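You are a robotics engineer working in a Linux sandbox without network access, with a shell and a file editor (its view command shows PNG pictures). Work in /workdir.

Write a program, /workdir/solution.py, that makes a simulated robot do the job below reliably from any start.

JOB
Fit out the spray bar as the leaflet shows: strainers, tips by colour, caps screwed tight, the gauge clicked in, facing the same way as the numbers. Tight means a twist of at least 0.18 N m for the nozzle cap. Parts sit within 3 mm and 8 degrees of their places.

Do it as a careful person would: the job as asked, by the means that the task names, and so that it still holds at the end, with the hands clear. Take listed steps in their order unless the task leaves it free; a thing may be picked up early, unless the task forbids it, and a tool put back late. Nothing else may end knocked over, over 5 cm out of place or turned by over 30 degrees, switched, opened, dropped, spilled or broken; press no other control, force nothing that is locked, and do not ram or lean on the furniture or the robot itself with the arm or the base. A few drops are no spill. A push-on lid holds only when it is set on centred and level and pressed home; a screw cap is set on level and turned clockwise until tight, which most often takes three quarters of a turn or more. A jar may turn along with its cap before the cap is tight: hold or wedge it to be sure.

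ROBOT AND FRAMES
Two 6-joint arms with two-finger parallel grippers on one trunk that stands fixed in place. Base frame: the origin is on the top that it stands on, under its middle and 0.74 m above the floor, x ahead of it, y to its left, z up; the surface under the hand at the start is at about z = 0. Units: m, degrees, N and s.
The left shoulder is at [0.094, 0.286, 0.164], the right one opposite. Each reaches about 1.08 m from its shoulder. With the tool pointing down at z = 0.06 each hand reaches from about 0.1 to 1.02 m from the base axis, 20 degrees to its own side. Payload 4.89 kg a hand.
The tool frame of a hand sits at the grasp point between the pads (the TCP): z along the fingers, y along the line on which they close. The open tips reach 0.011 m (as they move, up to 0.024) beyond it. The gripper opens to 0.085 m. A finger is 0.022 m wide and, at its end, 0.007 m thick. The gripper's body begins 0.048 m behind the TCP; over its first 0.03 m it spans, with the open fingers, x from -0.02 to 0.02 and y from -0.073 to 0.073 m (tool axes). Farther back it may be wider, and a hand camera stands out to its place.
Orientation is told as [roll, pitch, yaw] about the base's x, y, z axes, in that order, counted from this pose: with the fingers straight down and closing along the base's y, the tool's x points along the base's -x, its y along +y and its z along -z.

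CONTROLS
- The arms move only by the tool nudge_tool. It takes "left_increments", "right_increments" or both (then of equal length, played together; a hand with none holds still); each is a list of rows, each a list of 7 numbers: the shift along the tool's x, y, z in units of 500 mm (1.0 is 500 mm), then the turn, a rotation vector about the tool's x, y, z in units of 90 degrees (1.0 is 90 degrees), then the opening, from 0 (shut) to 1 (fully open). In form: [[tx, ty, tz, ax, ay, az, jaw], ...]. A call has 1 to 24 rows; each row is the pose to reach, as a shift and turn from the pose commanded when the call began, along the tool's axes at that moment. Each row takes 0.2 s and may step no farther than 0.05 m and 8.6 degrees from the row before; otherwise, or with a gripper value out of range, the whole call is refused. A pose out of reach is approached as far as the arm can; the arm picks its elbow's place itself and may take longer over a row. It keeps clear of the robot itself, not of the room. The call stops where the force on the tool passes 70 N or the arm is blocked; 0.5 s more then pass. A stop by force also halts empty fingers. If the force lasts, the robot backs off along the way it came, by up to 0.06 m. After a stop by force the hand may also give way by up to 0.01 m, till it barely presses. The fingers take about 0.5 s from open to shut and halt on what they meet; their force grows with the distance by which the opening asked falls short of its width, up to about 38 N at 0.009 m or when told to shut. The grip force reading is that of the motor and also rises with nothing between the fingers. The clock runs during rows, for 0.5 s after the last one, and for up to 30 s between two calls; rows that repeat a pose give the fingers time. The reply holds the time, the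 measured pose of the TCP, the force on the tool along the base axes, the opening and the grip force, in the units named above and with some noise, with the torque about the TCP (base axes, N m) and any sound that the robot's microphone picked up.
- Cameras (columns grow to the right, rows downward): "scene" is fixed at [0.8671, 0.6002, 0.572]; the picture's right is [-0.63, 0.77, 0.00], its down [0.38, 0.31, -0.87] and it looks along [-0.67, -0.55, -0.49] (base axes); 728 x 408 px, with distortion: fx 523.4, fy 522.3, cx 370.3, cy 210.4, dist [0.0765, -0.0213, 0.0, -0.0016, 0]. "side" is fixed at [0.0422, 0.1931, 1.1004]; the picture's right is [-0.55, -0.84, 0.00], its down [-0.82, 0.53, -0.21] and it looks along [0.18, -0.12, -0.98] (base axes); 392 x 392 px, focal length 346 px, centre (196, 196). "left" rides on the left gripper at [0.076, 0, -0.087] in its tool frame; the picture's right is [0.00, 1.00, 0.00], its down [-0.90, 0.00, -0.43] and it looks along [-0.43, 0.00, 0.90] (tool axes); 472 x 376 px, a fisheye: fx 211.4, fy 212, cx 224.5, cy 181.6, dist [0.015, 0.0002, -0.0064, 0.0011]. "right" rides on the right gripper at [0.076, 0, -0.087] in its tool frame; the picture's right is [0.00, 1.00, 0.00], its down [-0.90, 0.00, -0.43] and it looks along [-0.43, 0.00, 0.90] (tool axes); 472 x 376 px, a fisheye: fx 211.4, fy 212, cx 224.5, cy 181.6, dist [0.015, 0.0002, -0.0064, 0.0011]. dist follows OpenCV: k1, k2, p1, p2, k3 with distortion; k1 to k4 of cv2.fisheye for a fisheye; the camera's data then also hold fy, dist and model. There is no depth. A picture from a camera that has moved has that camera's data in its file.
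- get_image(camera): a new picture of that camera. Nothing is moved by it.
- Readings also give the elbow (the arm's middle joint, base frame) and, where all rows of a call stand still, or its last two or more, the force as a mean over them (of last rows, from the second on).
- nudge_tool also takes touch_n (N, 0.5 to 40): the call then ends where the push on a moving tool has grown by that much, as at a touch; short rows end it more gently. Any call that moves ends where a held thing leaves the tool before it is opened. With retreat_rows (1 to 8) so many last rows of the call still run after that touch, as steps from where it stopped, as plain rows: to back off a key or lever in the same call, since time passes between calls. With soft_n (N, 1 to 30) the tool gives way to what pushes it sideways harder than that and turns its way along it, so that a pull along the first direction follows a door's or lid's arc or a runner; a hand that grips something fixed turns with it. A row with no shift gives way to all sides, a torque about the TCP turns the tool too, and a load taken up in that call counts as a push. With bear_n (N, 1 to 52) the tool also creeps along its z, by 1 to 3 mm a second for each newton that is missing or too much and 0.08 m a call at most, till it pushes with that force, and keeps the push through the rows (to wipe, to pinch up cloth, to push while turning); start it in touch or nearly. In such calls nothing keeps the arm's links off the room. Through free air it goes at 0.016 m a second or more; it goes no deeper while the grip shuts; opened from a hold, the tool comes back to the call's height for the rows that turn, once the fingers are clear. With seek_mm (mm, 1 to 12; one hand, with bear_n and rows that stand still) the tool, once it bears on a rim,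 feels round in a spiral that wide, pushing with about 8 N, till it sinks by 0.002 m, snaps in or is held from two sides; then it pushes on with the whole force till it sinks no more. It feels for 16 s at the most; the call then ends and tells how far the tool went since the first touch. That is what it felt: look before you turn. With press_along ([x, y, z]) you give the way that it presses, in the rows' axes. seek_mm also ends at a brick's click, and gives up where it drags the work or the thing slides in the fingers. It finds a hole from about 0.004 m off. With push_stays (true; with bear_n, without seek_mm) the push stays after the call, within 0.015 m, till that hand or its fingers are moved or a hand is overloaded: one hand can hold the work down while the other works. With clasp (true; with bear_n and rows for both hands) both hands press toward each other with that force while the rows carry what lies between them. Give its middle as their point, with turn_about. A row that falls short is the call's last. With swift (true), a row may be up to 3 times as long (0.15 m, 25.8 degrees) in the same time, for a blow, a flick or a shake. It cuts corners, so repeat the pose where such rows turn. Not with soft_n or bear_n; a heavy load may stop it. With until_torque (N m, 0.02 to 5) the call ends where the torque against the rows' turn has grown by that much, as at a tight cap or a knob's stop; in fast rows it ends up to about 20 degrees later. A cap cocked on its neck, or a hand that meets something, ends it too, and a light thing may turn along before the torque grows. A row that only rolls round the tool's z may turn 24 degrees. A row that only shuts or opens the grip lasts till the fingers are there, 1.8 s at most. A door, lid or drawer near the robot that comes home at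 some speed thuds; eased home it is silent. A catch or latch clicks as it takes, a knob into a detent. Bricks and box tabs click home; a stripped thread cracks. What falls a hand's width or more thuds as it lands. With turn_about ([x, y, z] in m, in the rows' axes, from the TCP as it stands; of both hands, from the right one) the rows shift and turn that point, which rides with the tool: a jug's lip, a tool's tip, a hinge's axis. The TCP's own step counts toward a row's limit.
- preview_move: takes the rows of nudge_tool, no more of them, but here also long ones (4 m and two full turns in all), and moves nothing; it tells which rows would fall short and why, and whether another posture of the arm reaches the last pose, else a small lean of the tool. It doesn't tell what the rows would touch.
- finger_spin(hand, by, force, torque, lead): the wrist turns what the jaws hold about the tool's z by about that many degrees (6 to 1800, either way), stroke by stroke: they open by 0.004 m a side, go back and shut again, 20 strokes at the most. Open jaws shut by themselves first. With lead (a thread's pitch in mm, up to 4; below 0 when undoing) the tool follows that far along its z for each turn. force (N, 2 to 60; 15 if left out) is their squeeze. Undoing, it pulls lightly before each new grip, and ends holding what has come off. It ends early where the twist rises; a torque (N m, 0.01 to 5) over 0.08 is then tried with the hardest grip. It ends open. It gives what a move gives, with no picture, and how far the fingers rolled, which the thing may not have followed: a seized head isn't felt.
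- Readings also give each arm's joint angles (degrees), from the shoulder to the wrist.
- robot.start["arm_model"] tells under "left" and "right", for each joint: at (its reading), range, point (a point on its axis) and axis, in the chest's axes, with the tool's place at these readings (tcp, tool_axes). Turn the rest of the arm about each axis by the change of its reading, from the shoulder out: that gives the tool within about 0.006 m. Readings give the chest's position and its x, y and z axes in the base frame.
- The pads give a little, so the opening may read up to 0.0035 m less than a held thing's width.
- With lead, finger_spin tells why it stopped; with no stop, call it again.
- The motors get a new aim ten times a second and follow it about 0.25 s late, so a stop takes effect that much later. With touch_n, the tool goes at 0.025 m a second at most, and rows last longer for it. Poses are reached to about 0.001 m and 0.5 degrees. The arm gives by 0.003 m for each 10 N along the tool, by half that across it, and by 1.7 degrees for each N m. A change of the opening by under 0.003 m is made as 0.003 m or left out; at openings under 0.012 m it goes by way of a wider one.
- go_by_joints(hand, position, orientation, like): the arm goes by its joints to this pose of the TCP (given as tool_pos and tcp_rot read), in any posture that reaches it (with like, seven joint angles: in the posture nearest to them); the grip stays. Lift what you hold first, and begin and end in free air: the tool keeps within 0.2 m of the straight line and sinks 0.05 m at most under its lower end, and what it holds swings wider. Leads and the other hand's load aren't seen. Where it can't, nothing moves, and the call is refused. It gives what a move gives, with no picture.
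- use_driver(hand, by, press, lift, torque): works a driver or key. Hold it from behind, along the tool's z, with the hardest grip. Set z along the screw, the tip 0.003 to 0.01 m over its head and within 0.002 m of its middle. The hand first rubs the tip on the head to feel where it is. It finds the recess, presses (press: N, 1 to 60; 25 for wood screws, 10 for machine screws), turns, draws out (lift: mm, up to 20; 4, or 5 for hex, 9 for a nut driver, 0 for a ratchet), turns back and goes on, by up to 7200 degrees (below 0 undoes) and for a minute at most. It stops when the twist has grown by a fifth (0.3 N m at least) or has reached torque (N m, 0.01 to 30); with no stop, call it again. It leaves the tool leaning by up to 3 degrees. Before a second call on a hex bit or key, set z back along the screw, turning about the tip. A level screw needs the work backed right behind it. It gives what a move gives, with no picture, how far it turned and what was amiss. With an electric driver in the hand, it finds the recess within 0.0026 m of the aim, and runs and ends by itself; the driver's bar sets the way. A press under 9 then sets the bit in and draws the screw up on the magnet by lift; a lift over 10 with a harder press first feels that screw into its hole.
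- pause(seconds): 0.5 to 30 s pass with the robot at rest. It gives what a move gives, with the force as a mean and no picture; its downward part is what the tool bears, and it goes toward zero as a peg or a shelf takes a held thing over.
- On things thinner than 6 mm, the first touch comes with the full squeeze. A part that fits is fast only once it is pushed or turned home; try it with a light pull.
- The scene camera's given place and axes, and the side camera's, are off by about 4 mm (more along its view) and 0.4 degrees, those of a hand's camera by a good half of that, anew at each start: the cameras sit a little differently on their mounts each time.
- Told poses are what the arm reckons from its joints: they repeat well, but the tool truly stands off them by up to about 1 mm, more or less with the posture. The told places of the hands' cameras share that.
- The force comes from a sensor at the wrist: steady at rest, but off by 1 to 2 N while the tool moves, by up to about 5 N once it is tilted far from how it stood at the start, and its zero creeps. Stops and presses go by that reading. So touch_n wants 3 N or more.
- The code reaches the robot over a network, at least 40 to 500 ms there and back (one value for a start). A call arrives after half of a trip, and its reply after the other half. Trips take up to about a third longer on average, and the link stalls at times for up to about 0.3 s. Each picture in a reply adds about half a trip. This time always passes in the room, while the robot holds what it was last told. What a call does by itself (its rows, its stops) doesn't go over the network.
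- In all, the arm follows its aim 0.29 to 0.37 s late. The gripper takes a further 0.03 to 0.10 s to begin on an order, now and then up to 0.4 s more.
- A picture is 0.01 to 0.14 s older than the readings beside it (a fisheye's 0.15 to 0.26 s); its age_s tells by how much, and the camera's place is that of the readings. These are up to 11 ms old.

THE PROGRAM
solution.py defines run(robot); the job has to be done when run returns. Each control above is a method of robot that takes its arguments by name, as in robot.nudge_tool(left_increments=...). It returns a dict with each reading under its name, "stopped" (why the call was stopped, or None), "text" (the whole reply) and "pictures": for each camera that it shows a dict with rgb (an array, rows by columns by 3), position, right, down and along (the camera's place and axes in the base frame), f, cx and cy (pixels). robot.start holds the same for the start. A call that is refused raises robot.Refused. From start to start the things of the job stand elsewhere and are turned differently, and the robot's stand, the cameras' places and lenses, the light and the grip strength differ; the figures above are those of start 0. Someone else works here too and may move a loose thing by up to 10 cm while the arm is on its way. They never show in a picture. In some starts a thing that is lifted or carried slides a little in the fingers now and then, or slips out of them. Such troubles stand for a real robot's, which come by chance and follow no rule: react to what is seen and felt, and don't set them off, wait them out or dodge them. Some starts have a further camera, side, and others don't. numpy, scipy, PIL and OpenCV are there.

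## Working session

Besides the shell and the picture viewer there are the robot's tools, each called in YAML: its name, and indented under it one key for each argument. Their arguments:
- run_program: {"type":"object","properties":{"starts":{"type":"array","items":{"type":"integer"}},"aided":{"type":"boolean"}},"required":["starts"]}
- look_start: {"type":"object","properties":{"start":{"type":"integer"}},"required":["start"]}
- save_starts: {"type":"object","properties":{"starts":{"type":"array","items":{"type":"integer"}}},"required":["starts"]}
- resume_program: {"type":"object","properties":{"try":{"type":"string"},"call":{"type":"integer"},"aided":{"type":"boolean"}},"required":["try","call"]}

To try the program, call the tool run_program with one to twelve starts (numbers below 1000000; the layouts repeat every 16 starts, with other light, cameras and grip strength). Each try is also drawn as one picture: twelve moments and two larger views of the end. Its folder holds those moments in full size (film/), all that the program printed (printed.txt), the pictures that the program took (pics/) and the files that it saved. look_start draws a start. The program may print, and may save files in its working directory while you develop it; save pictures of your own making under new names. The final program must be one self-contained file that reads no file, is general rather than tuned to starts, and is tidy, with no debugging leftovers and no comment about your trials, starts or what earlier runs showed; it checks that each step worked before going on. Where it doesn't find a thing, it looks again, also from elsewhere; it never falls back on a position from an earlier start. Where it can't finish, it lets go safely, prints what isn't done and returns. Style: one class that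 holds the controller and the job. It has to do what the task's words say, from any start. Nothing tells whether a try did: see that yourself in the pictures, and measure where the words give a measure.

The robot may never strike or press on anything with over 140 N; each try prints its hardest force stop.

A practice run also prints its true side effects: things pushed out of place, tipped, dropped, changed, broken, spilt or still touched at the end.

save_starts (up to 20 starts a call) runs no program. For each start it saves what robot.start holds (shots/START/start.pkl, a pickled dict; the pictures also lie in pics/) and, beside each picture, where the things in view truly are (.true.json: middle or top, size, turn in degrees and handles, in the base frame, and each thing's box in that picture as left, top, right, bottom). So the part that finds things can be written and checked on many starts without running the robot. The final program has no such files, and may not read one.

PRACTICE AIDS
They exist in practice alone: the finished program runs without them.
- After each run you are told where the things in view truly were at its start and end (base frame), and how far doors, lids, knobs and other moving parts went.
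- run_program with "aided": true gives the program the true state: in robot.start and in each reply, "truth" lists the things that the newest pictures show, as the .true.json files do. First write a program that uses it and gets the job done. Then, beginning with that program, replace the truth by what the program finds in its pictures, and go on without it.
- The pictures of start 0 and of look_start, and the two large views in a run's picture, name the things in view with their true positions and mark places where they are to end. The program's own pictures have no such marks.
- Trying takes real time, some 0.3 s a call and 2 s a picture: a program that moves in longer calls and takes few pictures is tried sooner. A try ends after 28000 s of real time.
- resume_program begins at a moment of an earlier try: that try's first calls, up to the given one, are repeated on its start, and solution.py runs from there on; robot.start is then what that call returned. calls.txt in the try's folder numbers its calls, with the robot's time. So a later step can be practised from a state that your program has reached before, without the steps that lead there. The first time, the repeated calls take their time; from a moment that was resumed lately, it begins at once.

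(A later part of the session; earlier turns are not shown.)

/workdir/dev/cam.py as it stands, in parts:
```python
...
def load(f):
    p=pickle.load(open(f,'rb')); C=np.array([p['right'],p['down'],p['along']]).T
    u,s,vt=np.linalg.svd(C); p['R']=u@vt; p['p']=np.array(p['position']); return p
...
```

View /workdir/runs/015_start49/film.png

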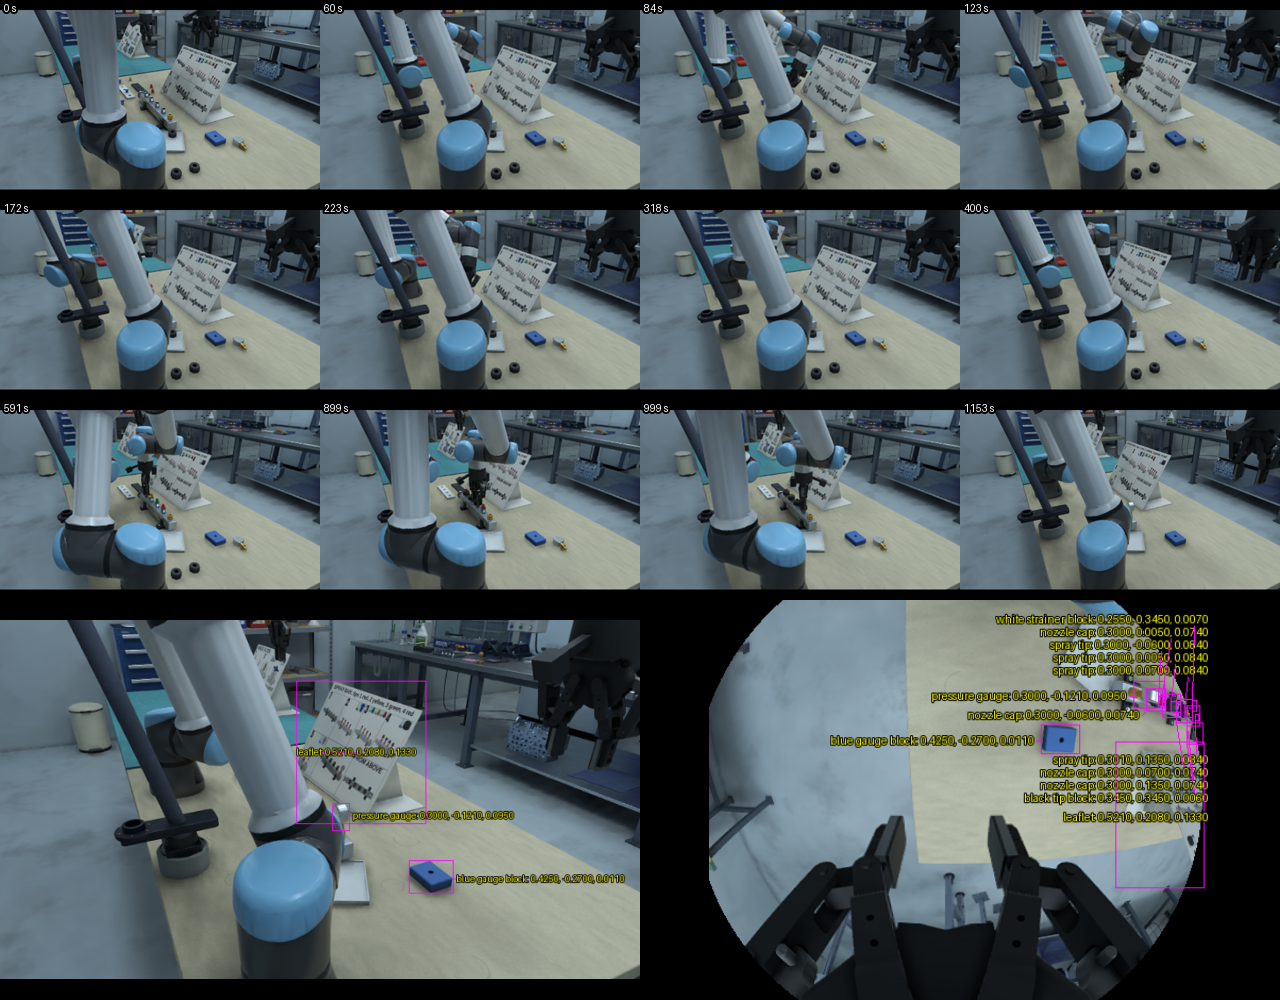

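```bash
cd /workdir && cat dev/sim.py dev/rep.py | cut -c1-220; cat src/a_head.py src/b_geom.py
```

```text
# kinematic dry run of the whole job; usage: sim.py [-move] layouts...
exec(open('/workdir/dev/t10.py').read().split("if __name__ ")[0].rsplit("if __name__",1)[0])
_clutter=find_clutter
class Sim(SprayBarFitter):
    def set(self,hand,**k):
        self.readings={**self.readings,**{hand+'_'+a:b for a,b in k.items()}}
    def follow(self,hand,places,axes,touch=None):
        q=inverse(self.arms[hand],places,axes); assert np.isfinite(q).all()
        op=self.jaws[hand] or self.opening(hand); fake(self,hand,q[-1],op); self.rows+=len(places); return False
    def grip(self,hand,op):
        self.jaws[hand]=min(op,FULL_OPENING); self.set(hand,opening=self.jaws[hand] or self.width)
    def close_on(self,hand,pick): self.width=pick.hold.width; super().close_on(hand,pick)
    def photograph(self,hand): return Record(eye=placed(CAMERA_EYE,self.tool(hand)))
    def develop(self,p): return p
    def inspect(self,hand,pose,target,spread=52):
        r=super().inspect(hand,pose,target,spread); b=angle(r[0].eye-target,r[1].eye-target)
        if b<spread-12: self.notes.append('base %.0f at %s'%(b,(target*1e3).round()))
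        return r
    def take_stock(self,photos): pass
    def find_again(self,shots,part): return 0
    def find_seat(self,shots,seat): return seat.place
    def feel_in(self,*a): pass
    def holds_fast(self,h): return True
    def spin(self,*a): return 600,True
    def report(self,n): self.notes.append(self.steps[0].name+': '+n)
    def insert(self,hand,goal,like): super().insert(hand,goal,like); goal.seat.has=goal.kind
    def is_seated(self,goal):
        super().is_seated(goal); return getattr(goal.seat,'has',None) is goal.kind
    def fetch(self,part,seat):
        pl=super().fetch(part,seat)
        if pl.cost>6.5: self.notes.append(f'{self.steps[0].name} {(part.place*1e3).round().astype(int)} '+desc(pl))
        return pl
find_held=lambda shots,h:h
find_upright=lambda shots,kind,place,rise:Record(match=1,place=place)
def build(s,rng=None):
    global find_clutter
    J=setup(s); J.__class__=Sim; J.rows=0; J.notes=[]
    for x in J.seats: x.done=[]; x.doubtful=False
    tips=[p for p in J.loose if 'tip' in p.kind.name]
    for p in tips:
        k=max(TIPS.values(),key=lambda k:agreement(gather(J.overview,k,p.place,True),Record(kind=k,place=p.place,axes=p.axes))); p.kind=k
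    for p in J.loose: p.tries=0; p.home=Record(**vars(p))
    def fc(shots,part,margin):
        # parts already taken away still show in the overview: blank them
        S=J.overview
        gone=[p.home for p in J.all if not any(p is q for q in J.loose) or p.home.place is not p.place]
        S=[Record(**{**vars(x),'hand':np.any([x.hand]+[J.sil(i,x,g) for g in gone],0)}) for i,x in enumerate(S)]
        return _clutter(S,part,0.005)
    memo={}
    J.sil=lambda i,x,g: memo[i,id(g)] if (i,id(g)) in memo else memo.setdefault((i,id(g)),silhouette(x,g,0.005))
    J.all=list(J.loose); find_clutter=fc
    for h in HANDS: fake(J,h,J.parked(h),0.085)
    return J
if __name__=='__main__':
  for s in map(int,sys.argv[1:]):
    t0=time.time(); J=build(s)
    try: J.work()
    except RuntimeError as e: J.notes.append('STOP '+str(e))
    try: [J.park(h) for h in HANDS]
    except RuntimeError as e: J.notes.append('PARK '+str(e))
    print('==',s,'rows',J.rows,'t %.0f'%(time.time()-t0)); [print('    ',n) for n in J.notes]; sys.stdout.flush()
exec(open('/workdir/dev/offl.py').read())
import re
KN={k.name:k for k in KINDS}
_J=SprayBarFitter.__new__(SprayBarFitter); _lens={}
def shot(run,n,hold='same'):
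    d=pickle.load(open(f'/workdir/runs/{run}/p{n:03d}.pk','rb')); rgb=cv2.imdecode(d['rgb'],1)
    f,c,b=d['lens']; key=(run,d['side'])
    if key not in _lens: _lens[key]=make_lens(dict(rgb=rgb,f=f[0],fy=f[1],cx=c[0],cy=c[1],dist=b[:-1][::-1]))
    _J.lenses={d['side']:_lens[key]}; _J.eyes={d['side']:d['eye']}; _J.fixtures=d['fixtures']; _J.seats=[Record(place=p,spheres=s) for p,s in d['seats']]
    h=d['hold'] and Record(**{**d['hold'],'kind':KN[d['hold']['kind']]})
    s=_J.develop(Record(side=d['side'],rgb=rgb,tool=d['tool'],opening=d['opening'],body=d['body'],hold=h)); s.truth=d['truth']; s.seats=_J.seats
    return s
def truth_of(s,kind,place):
    T=[t for t in s.truth if t['name'] in ("nozzle strainer","spray tip","nozzle cap","pressure gauge") and t['name'][-3:]==kind.name[-3:]]
    return min(T,key=lambda t:norm(np.array(t['centre'])-place),default=None)
def inhand(s):
    return Record(kind=s.hold.kind,place=placed(s.hold.place,s.tool),axes=s.tool.axes@s.hold.axes)
def events(run,word):
    L=open(f'/workdir/runs/{run}/log.txt').read().split('\n'); out=[]; n=None
    for l in L:
        m=re.search(r'inspect p(\d+)-',l)
        if m: n=int(m[1])
        if word in l: out.append((n,l))
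    return out
"""Fit out the spray bar: strainers, tips by colour, caps screwed tight, then the gauge.

Everything is found with the two hand cameras. Lengths are in metres unless they are scaled by MM,
and angles are in degrees. A pose is a place and a matrix whose columns are the axes.
"""
from contextlib import suppress
from functools import cache, partial
from itertools import product
from types import SimpleNamespace as Record

import cv2
import numpy as np
from scipy.ndimage import binary_opening, distance_transform_edt, map_coordinates, maximum_filter
from scipy.optimize import least_squares, minimize
from scipy.spatial import ConvexHull
from scipy.spatial.transform import Rotation

MM = 0.001
X, Y, UP = np.eye(3)
DOWN = np.diag([-1.0, 1.0, -1.0])
CIRCLE = np.array([[np.cos(a), np.sin(a), 0.0] for a in np.radians(np.arange(0, 360, 15))])

HANDS = ("left", "right")
OTHER = {"left": "right", "right": "left"}
FULL_OPENING = 0.085
STILL = np.zeros((2, 3))  # shifts or turns of rows that don't move
CAMERA_EYE = np.array([0.076, 0.0, -0.088])  # in the tool frame, before calibration
CAMERA_AXES = np.array([[0, 1, 0], [-0.9022, 0, -0.4313], [-0.4313, 0, 0.9022]]).T

TABLE_LOW, TABLE_HIGH = np.array([-0.07, -0.62]), np.array([0.74, 0.59])
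TIP_COLOURS = ("red", "yellow", "green", "red")  # as the leaflet gives them for necks 1 to 4
NECK_PLACES = (0.257, 0.192, 0.127, 0.062)       # along the bar, from the gauge's socket
NECK_TOP = 0.0745
CAP_TORQUE = 0.3                                 # N m
THREAD_PITCH = 1.5                               # mm
SURE = 0.7                                       # the match from which a part counts as seen

PLAY = 0.005        # between each pad and a part, as the fingers come and go
APPROACH = 0.045    # length of the straight way to and from a part
# From where the table is surveyed: x, y on the hand's own side, and the tool's pitch.
VIEWPOINTS = ((0.46, 0.38, 20), (0.42, 0.13, 20)), ((0.55, 0.42, 0), (0.52, 0.06, 0), (0.36, 0.2, 25))
JOINT_WEIGHTS = (1, 1, 1, 0.5, 0.5, 0.2)  # of each joint's turn in the length of a way
STEEPEST = 62       # the most that the tool leans from the vertical


# ---------------------------------------------------------------- geometry

def unit(v):
    v = np.asarray(v, float)
    return v / (np.linalg.norm(v, axis=-1, keepdims=True) + 1e-12)


def norm(v):
    return np.linalg.norm(v, axis=-1)


def turn(axis, degrees):
    """Rotation matrices about an axis."""
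    return turn_by(np.multiply.outer(degrees, unit(axis)))


def turn_by(vector):
    """Rotation matrices for rotation vectors."""
    return Rotation.from_rotvec(vector, degrees=True).as_matrix()


def rotation_vector(matrix):
    return Rotation.from_matrix(matrix).as_rotvec(degrees=True)


def angle(a, b):
    return np.degrees(np.arccos(np.clip((unit(a) * unit(b)).sum(-1), -1, 1)))


def direction(tilt, heading):
    """Unit vector that leans from the vertical by tilt, toward heading."""
    t, h = np.radians(tilt), np.radians(heading)
    return np.array([np.sin(t) * np.cos(h), np.sin(t) * np.sin(h), np.cos(t)])


def frame(z, y=None):
    """Right-handed axes (as columns) with this z, and y as near as possible to the given one."""
    z = unit(z)
    if y is None:
        y = Y if abs(z[1]) < 0.9 else X
    x = unit(np.cross(y, z))
    return np.array([x, np.cross(z, x), z]).T


def swing(a, b):
    """The least rotation that takes direction a to direction b."""
    axis = np.cross(a, b)
    return turn(axis if norm(axis) > 1e-9 else frame(a)[:, 0], angle(a, b))


def box(low, high):
    return np.array(list(product(*zip(low, high))), float)


def beads(a, b, count, radius):
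    """Spheres (x, y, z, r) in a row from a to b; a and b may be arrays of points."""
    a, b = np.asarray(a, float)[..., None, :], np.asarray(b, float)[..., None, :]
    centres = a + (b - a) * np.linspace(0, 1, count)[:, None]
    return np.concatenate([centres, np.full(centres.shape[:-1] + (1,), radius)], -1)


def gaps(spheres, others):
    """Distance from each of spheres (..., n, 4) to the nearest of others (..., m, 4)."""
    a, b = spheres[..., :3], others[..., :3]
    squares = (a * a).sum(-1)[..., None] + (b * b).sum(-1)[..., None, :] - 2 * a @ np.swapaxes(b, -1, -2)
    return (np.sqrt(np.maximum(squares, 0)) - others[..., None, :, 3]).min(-1) - spheres[..., 3]


def carried(spheres, places, axes):
    """Spheres (..., n, 4) given in frames that have these places (..., 3) and axes (..., 3, 3)."""
    centres = places[..., None, :] + spheres[..., :3] @ np.swapaxes(axes, -1, -2)
    return np.concatenate([centres, np.broadcast_to(spheres[..., 3:], centres.shape[:-1] + (1,))], -1)


def solid(corners, margin=0.0):
    """The bounding planes (normal, offset) of the convex body with these corners, grown by a margin."""
    return np.unique(ConvexHull(corners).equations.round(6), axis=0) - [0, 0, 0, margin]


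def depth_outside(planes, points):
    return (points @ planes[:, :3].T + planes[:, 3]).max(-1)


# ---------------------------------------------------------------- arm and gripper

def read_arm(model, chest):
    """Link lengths of a six-joint arm whose second, third and fourth axes are parallel."""
    point, axis = np.array(model["point"]) + chest, np.array(model["axis"])
    side = np.sign(axis[0, 2])
    across = axis[1] * side
    wrist = point[5] + axis[5] * ((point[6] - point[5]) @ axis[5])
    limits = np.array(model["range"])[[0, 1, 3, 4, 5, 6]] + [4, -4]
    limits[2] = 20, 157   # elbow: neither stretched nor folded up
    limits[4] = 20, 160   # wrist: clear of its singular postures
    return Record(base=point[0], side=side, limits=limits,
                  shoulder=(point[1] - point[0]) @ across, offset=(wrist - point[0]) @ across,
                  upper=norm(np.cross(point[3] - point[1], across)),
                  fore=norm(np.cross(point[4] - point[3], across)),
                  link=norm(wrist - point[5]), tool=norm(model["tcp"] + chest - wrist))


def inverse(arm, places, axes):
    """Joint angles (n, 6) for tool poses; NaN where out of reach."""
    mirror = np.array([1, arm.side, 1])
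    axes = np.reshape(axes, (-1, 3, 3))
    x, z = axes[..., 0] * mirror, axes[..., 2] * mirror
    wrist = (np.reshape(places, (-1, 3)) - arm.base) * mirror - arm.tool * z
    with np.errstate(invalid="ignore", divide="ignore"):
        q1 = np.arctan2(wrist[:, 1], wrist[:, 0]) - np.arcsin(arm.offset / norm(wrist[:, :2]))
        ahead = np.stack([np.cos(q1), np.sin(q1), 0 * q1], 1)
        across = np.cross(UP, ahead)
        link = unit(np.cross(z, across))
        hub = wrist - arm.link * link
        out, high = (hub * ahead).sum(1), hub[:, 2]
        q3 = np.arccos((out ** 2 + high ** 2 - arm.upper ** 2 - arm.fore ** 2) / (2 * arm.upper * arm.fore))
        q2 = np.arctan2(out, high) - np.arctan2(arm.fore * np.sin(q3), arm.upper + arm.fore * np.cos(q3))
        q4 = q2 + q3 + np.arctan2(link[:, 2], (link * ahead).sum(1))
        q5 = np.arccos((z * across).sum(1))
        q6 = np.arctan2(-(x * np.cross(z, link)).sum(1), -(x * link).sum(1))
    return np.degrees(np.stack([q1, q2, q3, q4, q5, q6], 1))


def joint_room(arm, joints):
    """Degrees to the nearest limit of any joint; negative past it and out of reach."""
    return np.nan_to_num(np.minimum(joints - arm.limits[:, 0], arm.limits[:, 1] - joints).min(-1), nan=-180)


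def forward(arm, joints):
    """Tool places, tool axes and the corners of the arm's skeleton for joint angles (n, 6)."""
    q1, q2, q3, q4, q5, q6 = np.radians(joints).T[..., None]
    mirror = np.array([1, arm.side, 1])
    ahead = np.concatenate([np.cos(q1), np.sin(q1), 0 * q1], 1)
    across = np.cross(UP, ahead)
    elbow = arm.upper * (ahead * np.sin(q2) + UP * np.cos(q2))
    hub = elbow + arm.fore * (ahead * np.sin(q2 + q3) + UP * np.cos(q2 + q3))
    link = ahead * np.cos(q2 + q3 - q4) - UP * np.sin(q2 + q3 - q4)
    z = across * np.cos(q5) + np.cross(across, link) * np.sin(q5)
    x = -link * np.cos(q6) - np.cross(z, link) * np.sin(q6)
    bend = hub + arm.offset * across
    wrist = bend + arm.link * link
    corners = [0 * hub, arm.shoulder * across, elbow + arm.shoulder * across, elbow, hub, bend, wrist]
    skeleton = np.stack(corners, 1) * mirror + arm.base
    x, z = x * mirror, z * mirror
    return skeleton[:, -1] + arm.tool * z, np.stack([x, np.cross(z, x), z], -1), skeleton


def fingertip(opening):
    """How far the fingertips reach beyond the TCP: they swing forward as they close."""
    return np.sqrt(0.0572 ** 2 - (opening / 2 - 0.005) ** 2) - 0.0331


def gripper_pieces(opening):
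    """Corners of convex shapes that hide what the gripper hides, in the tool frame."""
    tip, half = fingertip(opening), opening / 2
    pad = box((-0.0115, half - 0.0003, tip - 0.04), (0.0115, half + 0.008, tip))
    back = np.vstack([box((-0.012, half + 0.004, tip - 0.007), (0.012, half + 0.011, tip - 0.006)),
                      box((-0.014, half + 0.004, tip - 0.04), (0.014, half + 0.026, tip - 0.035))])
    links = np.vstack([box((-0.015, half - 0.002, tip - 0.045), (0.015, half + 0.04, tip - 0.04)),
                       box((-0.022, 0.004, -0.07), (0.022, 0.08, -0.05))])
    body = box((-0.023, -0.1, -0.14), (0.023, 0.1, -0.046))
    return [body] + [piece * [1, side, 1] for piece in (pad, back, links) for side in (1, -1)]


def hand_spheres(opening):
    """Spheres that cover the gripper, its camera and the wrist, in the tool frame; fingers first."""
    tip, half = fingertip(opening) / MM, opening / 2 / MM
    finger = [(x, half + 3.5, tip - 2.7, 3.5) for x in (-8.3, 0, 8.3)]
    finger += [(x, half + 7, tip - back, 7) for x in (-4.5, 4.5) for back in (11, 22)]
    finger += [(0, half + 7, tip - 33, 11), (0, half + 13, tip - 48, 16),
               (0, 37 + 0.55 * half, tip - 74, 19), (0, 56, tip - 102, 20)]
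    body = [(0, 0, -72, 26), (81, 0, -103, 27), (-43, 0, -98, 23), (-43, 0, -125, 23)]
    body += [(0, 0, -back, 41) for back in (100, 130, 165, 200, 250)]
    return np.array(finger + [(x, -y, z, r) for x, y, z, r in finger] + body) * MM


def arm_spheres(arm, joints, shape):
    """Spheres of (hand and wrist, forearm and the motors' ends, column and upper arm); shape is the hand's."""
    places, axes, skeleton = forward(arm, joints)
    base, shoulder, upper, elbow, hub, bend, wrist = np.swapaxes(skeleton, 0, 1)
    motors = [beads(a + 0.03 * unit(a - b), a, 1, 0.05) for a, b in ((hub, bend), (bend, wrist), (wrist, places))]
    groups = ([carried(shape, places, axes), beads(hub, bend, 4, 0.042), beads(bend, wrist, 3, 0.042)],
              [beads(elbow, hub, 10, 0.04), beads(upper, elbow, 4, 0.058), *motors],
              [beads(base - 0.15 * UP, base - 0.13 * UP, 2, 0.073), beads(base - 0.1 * UP, base + 0.02 * UP, 5, 0.06),
               beads(base, shoulder * 1.2 - base * 0.2, 6, 0.06), beads(shoulder, upper, 12, 0.05)])
    return [np.concatenate(group, 1) for group in groups]


def pace(arm, corners):
    """Postures along straight lines in joint space, one row of a move apart, resting at each corner."""
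    path = []
    for a, b in zip(corners, corners[1:]):
        shares = np.linspace(0, 1, 40)
        places, axes, _ = forward(arm, a + np.outer(shares, b - a))
        turns = norm(rotation_vector(np.swapaxes(axes[:-1], 1, 2) @ axes[1:]))
        rows = np.cumsum([0, *np.maximum(norm(np.diff(places, axis=0)) / 0.038, turns / 7)])
        if rows[-1] > 0:
            path.extend(a + np.outer(np.interp(np.linspace(0, rows[-1], int(rows[-1]) + 2), rows, shares), b - a))
    return np.array(path or corners)


@cache
def working_shape(width):
    """The hand's spheres as it comes over a part of this width, and those of its fingertips once they hold it."""
    return np.vstack([hand_spheres(width + 2 * PLAY), hand_spheres(width)[[0, 2, 11, 13]]])
```

```bash
cd /workdir && cat src/c_things.py src/e_find.py
```

```text
# ---------------------------------------------------------------- the things of the job

def lathe(*rings):
    """Corners of a convex turned shape, from its (radius, height) pairs in millimetres."""
    return np.vstack([CIRCLE * radius + UP * height for radius, height in rings]) * MM


def drum(radius, low, high):
    return lathe((radius, low), (radius, high))


def make_kind(name, paints, plain=(), rests=(0,), tray=0, round_part=True, push=8, seek=3, **more):
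    """A kind of part, about its middle, with z pointing up as it sits on the bar.

    paints: the convex pieces that show in each colour layer; plain: its other pieces;
    rests: the tilts at which it stays put; tray: height (mm) of what it may stand on in place of the table.
    """
    pieces = [(paint, piece) for paint, group in [*paints.items(), (None, plain)] for piece in group]
    shapes = [piece for _, piece in pieces]
    points, painted = np.vstack(shapes), np.vstack(next(iter(paints.values()))[:2])
    spheres = np.array([(*piece.mean(0), norm(piece - piece.mean(0)).max()) for piece in shapes])
    return Record(name=name, paints=list(paints), pieces=pieces, points=points, spheres=spheres,
                  middle=painted.mean(0), radius=norm(painted[:, :2]).max(), reach=norm(points).max(),
                  solids=[solid(piece) for piece in shapes], rests=rests, tray=tray * MM, round=round_part,
                  push=push, seek=seek, **more)


def make_tip(colour):
    nose, flange = lathe((6.5, -3), (6.1, 8), (4.2, 12)), drum(10.5, -6, -3)
    return make_kind(
        colour + " tip", {colour: [flange, nose, lathe((3.6, -12), (4.2, -11), (4.2, -6))]},
        rests=(0, 41, 108), stages={41: 0, 0: 0, 108: 5}, tray=6,
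        grips=[(4, 13, (4, 2), 40), (-4.5, 21, (3,), -1)], seat=0.0093, entry=0.0153, home=0.0125,
        mounted=make_kind("mounted tip", {colour: [flange, nose]}))


# stages: the tilts at which it may be set down for a new grip, with their costs.
# grips: height and width (mm) of a place to hold it, depths (mm) of that place behind the fingertips,
#     and the most that the tool may then lean to the part as it is mounted.
# seat: height of its middle over the neck when mounted; entry: the same where it first can touch;
#     home: the height from which it finds its way alone. mounted: what then shows of it.
# push, seek: with what force (N) and how widely (mm) its hole is felt for.
STRAINER = make_kind(
    "strainer", {"blue": [drum(10.3, 8.8, 12), drum(6.7, 0.4, 9), drum(6.2, -12, -9.5)]}, [drum(6.7, -10.5, 0.4)],
    rests=(0, 80, 180), stages={0: 0, 80: 1.5}, tray=5,
    grips=[(10.4, 21, (5, 3.5), 50), (-5, 13.4, (4,), -1)], seat=-0.0087, entry=0.012, home=0.002,
    mounted=make_kind("mounted strainer", {"blue": [drum(10.5, 8.8, 12)]}))
TIPS = {colour: make_tip(colour) for colour in TIP_COLOURS}
NUT = lathe((16.4, -9.5), (16.4, 6), (15, 9.5))
CAP = make_kind(
    "cap", {"dark": [NUT]}, rests=(0, 90), stages={0: 0}, tray=8,
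    grips=[(0, 33, (4, 1.5), 50)], seat=0.0045, entry=0.031, home=0.0085,
    mounted=make_kind("mounted cap", {"dark": [NUT]}, [drum(7, 9.5, 16)]))
CASE = drum(20, -11, 11)[:, [2, 0, 1]] + UP * 0.015
GAUGE = make_kind(
    "gauge", {"brass": [lathe((3, -35), (4, -33.5), (4, -21)), drum(7.3, -21, -3)], "steel": [CASE]},
    rests=(0, 90), stages={90: 0, -90: 0}, round_part=False,
    grips=[(15, 40, (7, 4), 70)], seat=0.0205, entry=0.035, home=0.0205, push=30, seek=5)
KINDS = STRAINER, *TIPS.values(), CAP, GAUGE
SOCKET = make_kind("socket", {"brass": [drum(10.5, -14, 0)]}, [drum(10.5, -34, -14)])  # with its mirror image in the bar

# In the bar's frame, whose y runs from the socket to the inlet and whose x points away from the numbers.
BAR_BODY = box((-17.5, -21, 0), (17.5, 302, 55)) * MM
BAR_FEET = [box((-wide, middle - 12, 0), (wide, middle + 12, high)) * MM
            for middle in (32, 224) for wide, high in ((43, 13), (25, 35))]
BAR_INLET = [piece[::2, [0, 2, 1]] + UP * 0.0345 for piece in (drum(13, 302, 331), drum(21.5, 331, 337))]
# In the leaflet's frame, whose x points from its lower edge to its back.
LEAFLET = np.array([(x, y, z) for y in (-0.21, 0.21) for x, z in ((0, 0), (0.193, 0.265), (0.193, 0))])
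# The robot's own camera post.
POST = np.vstack([[(-0.06, 0, 0.03, 0.05)], beads((-0.04, 0, 0.11), (-0.15, 0, 0.11), 4, 0.04),
                  beads((-0.045, 0, 0.15), (-0.19, 0, 0.8), 24, 0.022)])


def placed(points, thing):
    return thing.place + points @ thing.axes.T


def stand_height(kind, axes):
    """Height of a part's middle over the surface that it rests on."""
    return -(kind.points @ axes[2]).min()


def rest_axes(kind, tilt, heading):
    """Axes of a part at rest; a lying gauge has its dial, which is its x, down."""
    return turn(UP, heading) @ turn(Y, tilt)


def list_holds(kind):
    """The ways to hold a part: its poses in the tool frame, each with a cost."""
    holds = []
    twists = [(0, 0)] if kind.round else list(product(range(-45, 46, 15), (0, 180)))
    for height, width, depths, steepest in kind.grips:
        tip = fingertip(width * MM)
        pad = np.array(list(product(range(-12, 13, 2), [width / 2 + 0.5], tip / MM + np.arange(1, -30, -2)))) * MM
        pads = np.vstack([pad, pad * [1, -1, 1]])
        for (twist, flip), lean, depth, aside in product(twists, range(-170, 181, 10), depths, (0, -4, 4, -7, 7)):
            axes = (turn(X, twist) @ turn(Y, lean) @ DOWN @ turn(UP, flip)).T
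            place = np.array([aside * MM, 0, tip - depth * MM]) - axes[:, 2] * height * MM
            if min(depth_outside(piece, (pads - place) @ axes).min() for piece in kind.solids) > 0.0003:
                cost = (aside / 7) ** 2 + 0.8 * depths.index(depth) + 0.5 * (twist / 45) ** 2
                cost += kind is GAUGE and axes[0, 2] > 0.1  # the case would hide the stem from the camera
                holds.append(Record(kind=kind, place=place, axes=axes, width=width * MM, height=height * MM, cost=cost,
                                    mounts=abs(lean) <= steepest, lean=lean))
    return holds


# ---------------------------------------------------------------- finding things

def level_grid(low, high, cell, height):
    xs, ys = np.arange(low[0], high[0], cell), np.arange(low[1], high[1], cell)
    return np.stack(np.meshgrid(xs, ys, [height], indexing="ij"), -1)[:, :, 0]


def read_grid(grid, values, points):
    """Values of a map at the cells under these points."""
    cells = (points[..., :2] - grid[0, 0, :2]) / (grid[1, 0, 0] - grid[0, 0, 0])
    return map_coordinates(values, [cells[..., 0], cells[..., 1]], order=1, mode="nearest")


def top_views(shots, layer, grid, loose=True):
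    """A layer of each picture as it falls on a level grid; NaN where that isn't seen."""
    return np.array([sample(shot, visible(shot, layer, shot.hand | (loose & np.isfinite(shot.depth))), grid)
                     for shot in shots])


def find_spots(shots, paint, radius, height, count, low=TABLE_LOW, high=TABLE_HIGH):
    """The points at this height that look most like the middle of a lone patch of a paint."""
    cell = 0.003
    grid = level_grid(low, high, cell, height)
    total, weight = 0.0, 0.0
    for view in top_views(shots, paint, grid):
        known = np.isfinite(view).astype(float)
        (core, cover), (wide, _) = [
            (blurred[..., 0] / (blurred[..., 1] + 1e-6), blurred[..., 1])
            for blurred in (cv2.GaussianBlur(np.dstack([np.nan_to_num(view), known]), (0, 0), scale * radius / cell)
                            for scale in (0.5, 1.4))]
        total, weight = total + cover * (core - 1.2 * wide), weight + cover
    score = total / (weight + 0.5)
    peaks = (score == maximum_filter(score, 7)) & (score > 0.03)
    return grid[peaks][np.argsort(-score[peaks])[:count]]


def locate(shots, kind, spot, tilts):
    """The pose of a part that rests near a spot with one of these tilts."""
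    sight = np.mean([unit(shot.eye - spot) / norm(shot.eye - spot) ** 2 for shot in shots], 0)
    patches = gather(shots, kind, spot, True, margin=0.024 if kind is GAUGE else 0.008, most=900)
    fits = []
    for tilt in tilts:
        for guess in sorted(rest_guesses(kind, tilt, spot, sight), key=lambda guess: -agreement(patches, guess))[:6]:
            part = fit_pose(patches, guess, np.eye(3) * 0.01, free_turns(kind, guess.axes, 1.0))
            foot = part.place[2] - stand_height(kind, part.axes)
            part.misfit += min(foot / 0.0015, 0) ** 2 + np.clip(foot / 0.004, 0, 3.5) ** 2
            part.tilt = tilt
            fits.append(part)
    best = min(fits, key=lambda fit: fit.misfit)
    patches = gather(shots, kind, best.place, True, margin=0.004)
    part = fit_pose(patches, best, np.eye(3) * 0.003, free_turns(kind, best.axes, 2.0))
    if abs(angle(part.axes[:, 2], UP) - best.tilt) < 5:
        heading = part.axes[:, 2 if best.tilt % 180 else 0]
        axes = rest_axes(kind, best.tilt, np.degrees(np.arctan2(heading[1], heading[0])))
        levels = np.array([0, 0 if best.tilt else kind.tray])
        foot = min(part.place[2] - stand_height(kind, axes) - levels, key=abs)
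        if foot < 0.0045:
            guess = Record(kind=kind, place=part.place - sight * foot / sight[2], axes=axes)
            part = fit_pose(patches, guess, np.diag([0.003, 0.003, 0.0002]), free_turns(kind, axes, 0.0)[2:])
    part.match = agreement(gather(shots, kind, part.place, True, margin=0.003 if kind is GAUGE else 0.012), part)
    return part


def brightness(shots, part, rings):
    """Log brightness at points of a part's face whose normal is its z, in the pictures that see that face."""
    facing = [shot for shot in shots if angle(shot.eye - part.place, part.axes[:, 2]) < 72]
    values = [sample(shot, visible(shot, "log", shot.hand), placed(rings, part)) for shot in facing]
    return [value for value in values if np.isfinite(value).all()]


def face_dial(shots, gauge):
    """Turn the gauge's pose so that its x leaves the dial, which is told from the back by its dark hub."""
    rings = np.array([CIRCLE * radius + UP * 11 for radius in (0.7, 1.5, 2.5, 3.5, 6, 8)]) * MM
    evidence = 0.0
    for side in (1, -1):
        face = Record(place=placed(UP * 0.015, gauge), axes=frame(gauge.axes[:, 0] * side))
        for values in brightness(shots, face, rings):
            evidence += side * (min(np.median(values[4:]) - values[:4].min(), 0.36) - 0.18)
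    if evidence < 0:
        gauge.axes = gauge.axes @ turn(UP, 180)
    gauge.sure = evidence != 0


def find_clutter(shots, part, margin):
    """What lies round a part: the distances on a grid to the low things, and to the taller blue ones."""
    shots = [Record(**{**vars(shot), "hand": shot.hand | silhouette(shot, part, margin)}) for shot in shots]
    maps = []
    on_cap_tray = part.kind is CAP and part.place[2] > 0.014
    for height in (0.009 if on_cap_tray else 0.013, 0.022):
        grid = level_grid(part.place - 0.11, part.place + 0.11, 0.002, height)
        if maps:
            taken = top_views(shots, "blue", grid)
        else:
            taken = 1 - top_views(shots, "bare", grid) * (1 - top_views(shots, "dark", grid))
        taken = binary_opening(np.fmin.reduce(taken) > 0.5, np.ones((3, 3)))
        taken[0, 0] = True
        maps.append((grid, distance_transform_edt(~taken) * 0.002 - 0.001))
    return maps


def clutter_gaps(clutter, spheres):
    return np.min([np.hypot(np.maximum(read_grid(grid, distances, spheres), 0), np.maximum(spheres[..., 2] - grid[0, 0, 2], 0))
                   for grid, distances in clutter], 0) - spheres[..., 3]


def find_held(shots, hold):
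    """Where a held part truly sits in the tool frame. What shows in one picture alone is background."""
    shot = shots[0]
    layers = {paint: np.min([other.layers[paint] for other in shots], 0) for paint in hold.kind.paints}
    view = Record(lens=shot.lens, eye=(shot.eye - shot.tool.place) @ shot.tool.axes, axes=CAMERA_AXES,
                  sight=shot.sight @ shot.tool.axes, hand=shot.fingers, layers=layers)
    patches = gather([view], hold.kind, hold.place, False, margin=0.008)
    for patch in patches:  # glare washes colours out, and the room behind a cap may be as dark as the cap
        patch.missing, patch.stray = (0.0, 1.0) if hold.kind is CAP else (1.0, 0.0)
    lengthwise = hold.axes[:, 2]
    ways = np.array([lengthwise * 0.004, np.cross(Y, lengthwise) * 0.0015, Y * 0.0003])
    turns = np.array([Y * 6, hold.axes[:, 0] * 4] if hold.kind is GAUGE else [Y * 3])
    firm, slid = [fit_pose(patches, hold, ways * share, turns * share, UP * hold.height, swell=1.0) for share in (0.15, 1)]
    return Record(**{**vars(hold), **vars(slid if slid.misfit < 0.7 * firm.misfit - 8 else firm)})


def find_upright(shots, kind, place, rise):
    """A part that stands upright on the bar near this place; rise is how unsure its height is."""
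    guess = Record(kind=kind, place=place, axes=np.eye(3))
    for margin in (0.009, 0.004):
        patches = gather(shots, kind, guess.place, False, margin)
        guess.place = np.append(guess.place[:2], place[2])
        guess = fit_pose(patches, guess, np.diag([0.004, 0.004, rise]))
    return guess


def find_leaflet(shots):
    """The leaflet, by the patch of table that it covers."""
    grid = level_grid(TABLE_LOW, TABLE_HIGH, 0.004, 0.0)
    bare = np.nan_to_num(np.fmax.reduce(top_views(shots, "bare", grid)), nan=0.5)
    edge = [((0, y, 0), X) for y in np.linspace(-0.2, 0.2, 21)]
    edge += [((x, -0.21 * side, 0), Y * side) for x in np.linspace(0.012, 0.08, 6) for side in (1, -1)]
    points, inward = np.array(edge).swapaxes(0, 1)

    def score(poses):
        poses = np.reshape(poses, (-1, 3))
        axes, places = turn(UP, poses[:, 2]).swapaxes(1, 2), (poses * [1, 1, 0])[:, None]
        return sum(sign * read_grid(grid, bare, places + (points + inward * depth) @ axes).mean(1)
                   for sign, depth in ((1, -0.006), (-0.5, 0.006), (-0.5, 0.06)))

    poses = np.array(list(product(np.arange(0.3, 0.66, 0.008), np.arange(-0.36, 0.36, 0.02), range(-45, 46, 3))))
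    (x, y, yaw), match = climb(lambda pose: score(pose)[0], poses[score(poses).argmax()], (0.004, 0.01, 2))
    return Record(place=np.array([x, y, 0]), axes=turn(UP, yaw), match=match)


def find_bar(shots):
    """The bar, by its brass socket and the steel top with four necks that runs from it."""
    top, beside = [np.array([(x * side, y, 0.057) for y in np.linspace(0.02, 0.29, 28) for side in (1, -1)])
                   for x in (0.013, 0.024)]
    rims, holes = [np.vstack([CIRCLE * radius + (0, y, NECK_TOP) for y in NECK_PLACES]) for radius in (0.0091, 0.005)]
    bars = []
    for spot in find_spots(shots, "brass", 0.011, NECK_TOP - 0.006, 4):
        guess = Record(kind=SOCKET, place=spot * [1, 1, 0] + UP * NECK_TOP, axes=np.eye(3))
        socket = fit_pose(gather(shots, SOCKET, guess.place, True), guess, np.diag([0.005, 0.005, 0.001]))
        place, yaws = socket.place * [1, 1, 0], np.arange(0, 360, 0.25)
        turns = turn(UP, yaws).swapaxes(1, 2)
        steel, necks = [np.mean([contrast(shot, visible(shot, layer, shot.hand), place + high @ turns, place + low @ turns, 3)
                                 for shot in shots], 0) for layer, high, low in (("steel", top, beside), ("log", rims, holes))]
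        best = (steel + 2 * necks).argmax()
        bars.append(Record(place=place, axes=turns[best].T, match=steel[best] * socket.match))
    return max(bars, key=lambda bar: bar.match, default=Record(match=0.0))


def find_rim(shots, guess):
    """The middle of an empty neck's bright rim near guess, and how clearly it shows."""
    logs = [(shot, visible(shot, "log", shot.hand)) for shot in shots]

    def score(places):
        places = places[..., None, :]
        return np.mean([contrast(shot, log, places + CIRCLE * 0.0091, places + CIRCLE * beside, 4)
                        for shot, log in logs for beside in (0.0068, 0.0068, 0.0111)], 0)

    places = guess + level_grid((-0.007, -0.007), (0.0071, 0.0071), 0.0007, 0.0).reshape(-1, 3)
    return climb(lambda place: score(place) - 0.01 * ((place[2] - guess[2]) / MM) ** 2,
                 places[score(places).argmax()], [0.0005] * 3)


def camera_offset(shots):
    """How far the camera stands off its assumed place, in the tool frame, going by the outline of the open pads."""
    tip, half = fingertip(shots[0].opening) - 0.0011, shots[0].opening / 2
    runs = [((0.0105, half + 0.0015, tip), (0.0105, half + 0.0055, tip), (0.7, 0, 0.7), 8),
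            ((0.0085, half, tip), (-0.0095, half, tip), (0.3, -0.9, 0.3), 8),
            ((-0.0115, half, tip - 0.004), (-0.0115, half, tip - 0.03), (-0.2, -1, -0.2), 8),
            ((0.0105, half + 0.007, tip - 0.002), (0.0105, half + 0.007, tip - 0.007), (0.2, 1, 0.2), 6)]
    edge = np.vstack([np.linspace(a, b, count) * [1, side, 1] for a, b, _, count in runs for side in (1, -1)])
    out = np.vstack([[unit(way) * [1, side, 1]] * count for _, _, way, count in runs for side in (1, -1)])
    lights = [(shot, np.exp(shot.layers["log"])) for shot in shots]

    def score(shifts, reach):
        outside, inside = [edge - shifts[..., None, :] + out * way for way in (reach, -reach)]
        return np.mean([contrast(shot, light, placed(outside, shot.tool), placed(inside, shot.tool), 1.5)
                        for shot, light in lights], 0)

    shifts = np.mgrid[-6:7, -6:7, -9:10].reshape(3, -1).T * 0.0015
    return climb(lambda shift: score(shift, 0.001), shifts[score(shifts, 0.0015).argmax()], [0.0005] * 3)[0]
```

```bash
cd /workdir && cat dev/t10.py | cut -c1-220; cat > dev/t37.py <<'E'
# leaflet estimate against truth for runs
exec(open('/workdir/dev/rep.py').read())
import glob
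for r in sorted(glob.glob('/workdir/runs/015*')):
    run=r.split('/')[-1]; d=pickle.load(open(r+'/p005.pk','rb'))
    P=d['fixtures'][0]
    from scipy.spatial import HalfspaceIntersection
    from scipy.optimize import linprog
    Q=P+[0,0,0,0.012]
    res=linprog([0,0,0,-1],A_ub=np.hstack([Q[:,:3],np.ones((len(Q),1))]),b_ub=-Q[:,3],bounds=[(None,None)]*4)
    V=HalfspaceIntersection(Q,res.x[:3]).intersections
    T=None
    for n in range(1,5):
        e=pickle.load(open(r+'/p%03d.pk'%n,'rb'))
        for t in e['truth']:
            if t['name']=='leaflet': T=t
    top=V[V[:,2]>0.2]; low=V[V[:,2]<0.01]
    print(run,'centre',low.mean(0).round(3),'true',T['centre'],T['yaw'],T.get('size'),'top',top.round(3).tolist())
E
OMP_NUM_THREADS=1 python dev/t37.py
```

```text
exec(open('/workdir/dev/dry.py').read().split("if __name__")[0])
def fake(J,hand,q,op=0.054):
    P,A,_=forward(J.arms[hand],np.reshape(q,(1,6))); r=dict(J.readings)
    r[hand+'_tool_pos']=P[0].tolist(); r[hand+'_tcp_rot']=Rotation.from_matrix(A[0]@DOWN).as_euler('xyz',degrees=True).tolist(); r[hand+'_joint angles']=np.insert(np.ravel(q),2,0).tolist(); r[hand+'_opening']=op; J.readi
if __name__=='__main__':
    J=setup(1); G=[p for p in J.loose if p.kind is GAUGE][0]; J.loose=[G]
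    fake(J,'left',J.parked('left')); fake(J,'right',inverse(J.arms['right'],[0.3,-0.06,0.14],DOWN))
    def follow(hand,places,axes,touch=None):
        q=inverse(J.arms[hand],places[-1],axes[-1]); print('follow',len(places),q.round(),J.room(hand,q).round(4)); fake(J,hand,q)
    J.follow=follow; J.photograph=lambda h:None; J.develop=lambda p:None
    pl=J.plan(G,J.seats[4],find_clutter(J.overview,G,0.006)); print(desc(pl),inverse(J.arms['right'],pl.pick.place,pl.pick.axes).round())
    J.inspect('right',pl.pick,G.place)
015_start48 centre [ 0.647  0.001 -0.   ] true [0.641, 0.008, 0.133] -89.0 [0.42, 0.193, 0.265] top [[0.746, -0.208, 0.265], [0.74, 0.212, 0.265]]
015_start49 centre [0.543 0.056 0.   ] true [0.539, 0.056, 0.133] -89.0 [0.42, 0.193, 0.265] top [[0.637, 0.268, 0.265], [0.642, -0.152, 0.265]]
015_start50 centre [ 0.599 -0.156  0.   ] true [0.596, -0.154, 0.133] -91.0 [0.42, 0.193, 0.265] top [[0.693, -0.368, 0.265], [0.699, 0.052, 0.265]]
015_start51 centre [ 0.599 -0.026  0.   ] true [0.596, -0.027, 0.133] -86.0 [0.42, 0.193, 0.265] top [[0.71, -0.229, 0.265], [0.681, 0.19, 0.265]]
015_start52 centre [ 0.598 -0.111 -0.   ] true [0.593, -0.108, 0.133] -89.0 [0.42, 0.193, 0.265] top [[0.698, -0.32, 0.265], [0.692, 0.1, 0.265]]
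015_start53 centre [0.588 0.011 0.   ] true [0.583, 0.014, 0.133] -83.0 [0.42, 0.193, 0.265] top [[0.658, 0.232, 0.265], [0.709, -0.185, 0.265]]
015_start54 centre [ 0.573 -0.08   0.   ] true [0.569, -0.082, 0.133] -90.0 [0.42, 0.193, 0.265] top [[0.669, -0.29, 0.265], [0.669, 0.13, 0.265]]
015_start55 centre [ 0.588 -0.066  0.   ] true [0.582, -0.063, 0.133] -83.0 [0.42, 0.193, 0.265] top [[0.708, -0.263, 0.265], [0.66, 0.154, 0.265]]
015_start56 centre [0.58  0.006 0.   ] true [0.578, 0.011, 0.133] -87.0 [0.42, 0.193, 0.265] top [[0.687, -0.199, 0.265], [0.666, 0.221, 0.265]]
015_start59 centre [ 0.535 -0.01   0.   ] true [0.532, -0.006, 0.133] -88.0 [0.42, 0.193, 0.265] top [[0.641, -0.215, 0.265], [0.622, 0.204, 0.265]]
015_start62 centre [0.592 0.052 0.   ] true [0.589, 0.055, 0.133] -105.0 [0.42, 0.193, 0.265] top [[0.632, -0.176, 0.265], [0.74, 0.23, 0.265]]
015_start63 centre [ 0.574  0.041 -0.   ] true [0.569, 0.044, 0.133] -106.0 [0.42, 0.193, 0.265] top [[0.61, -0.188, 0.265], [0.723, 0.217, 0.265]]
```

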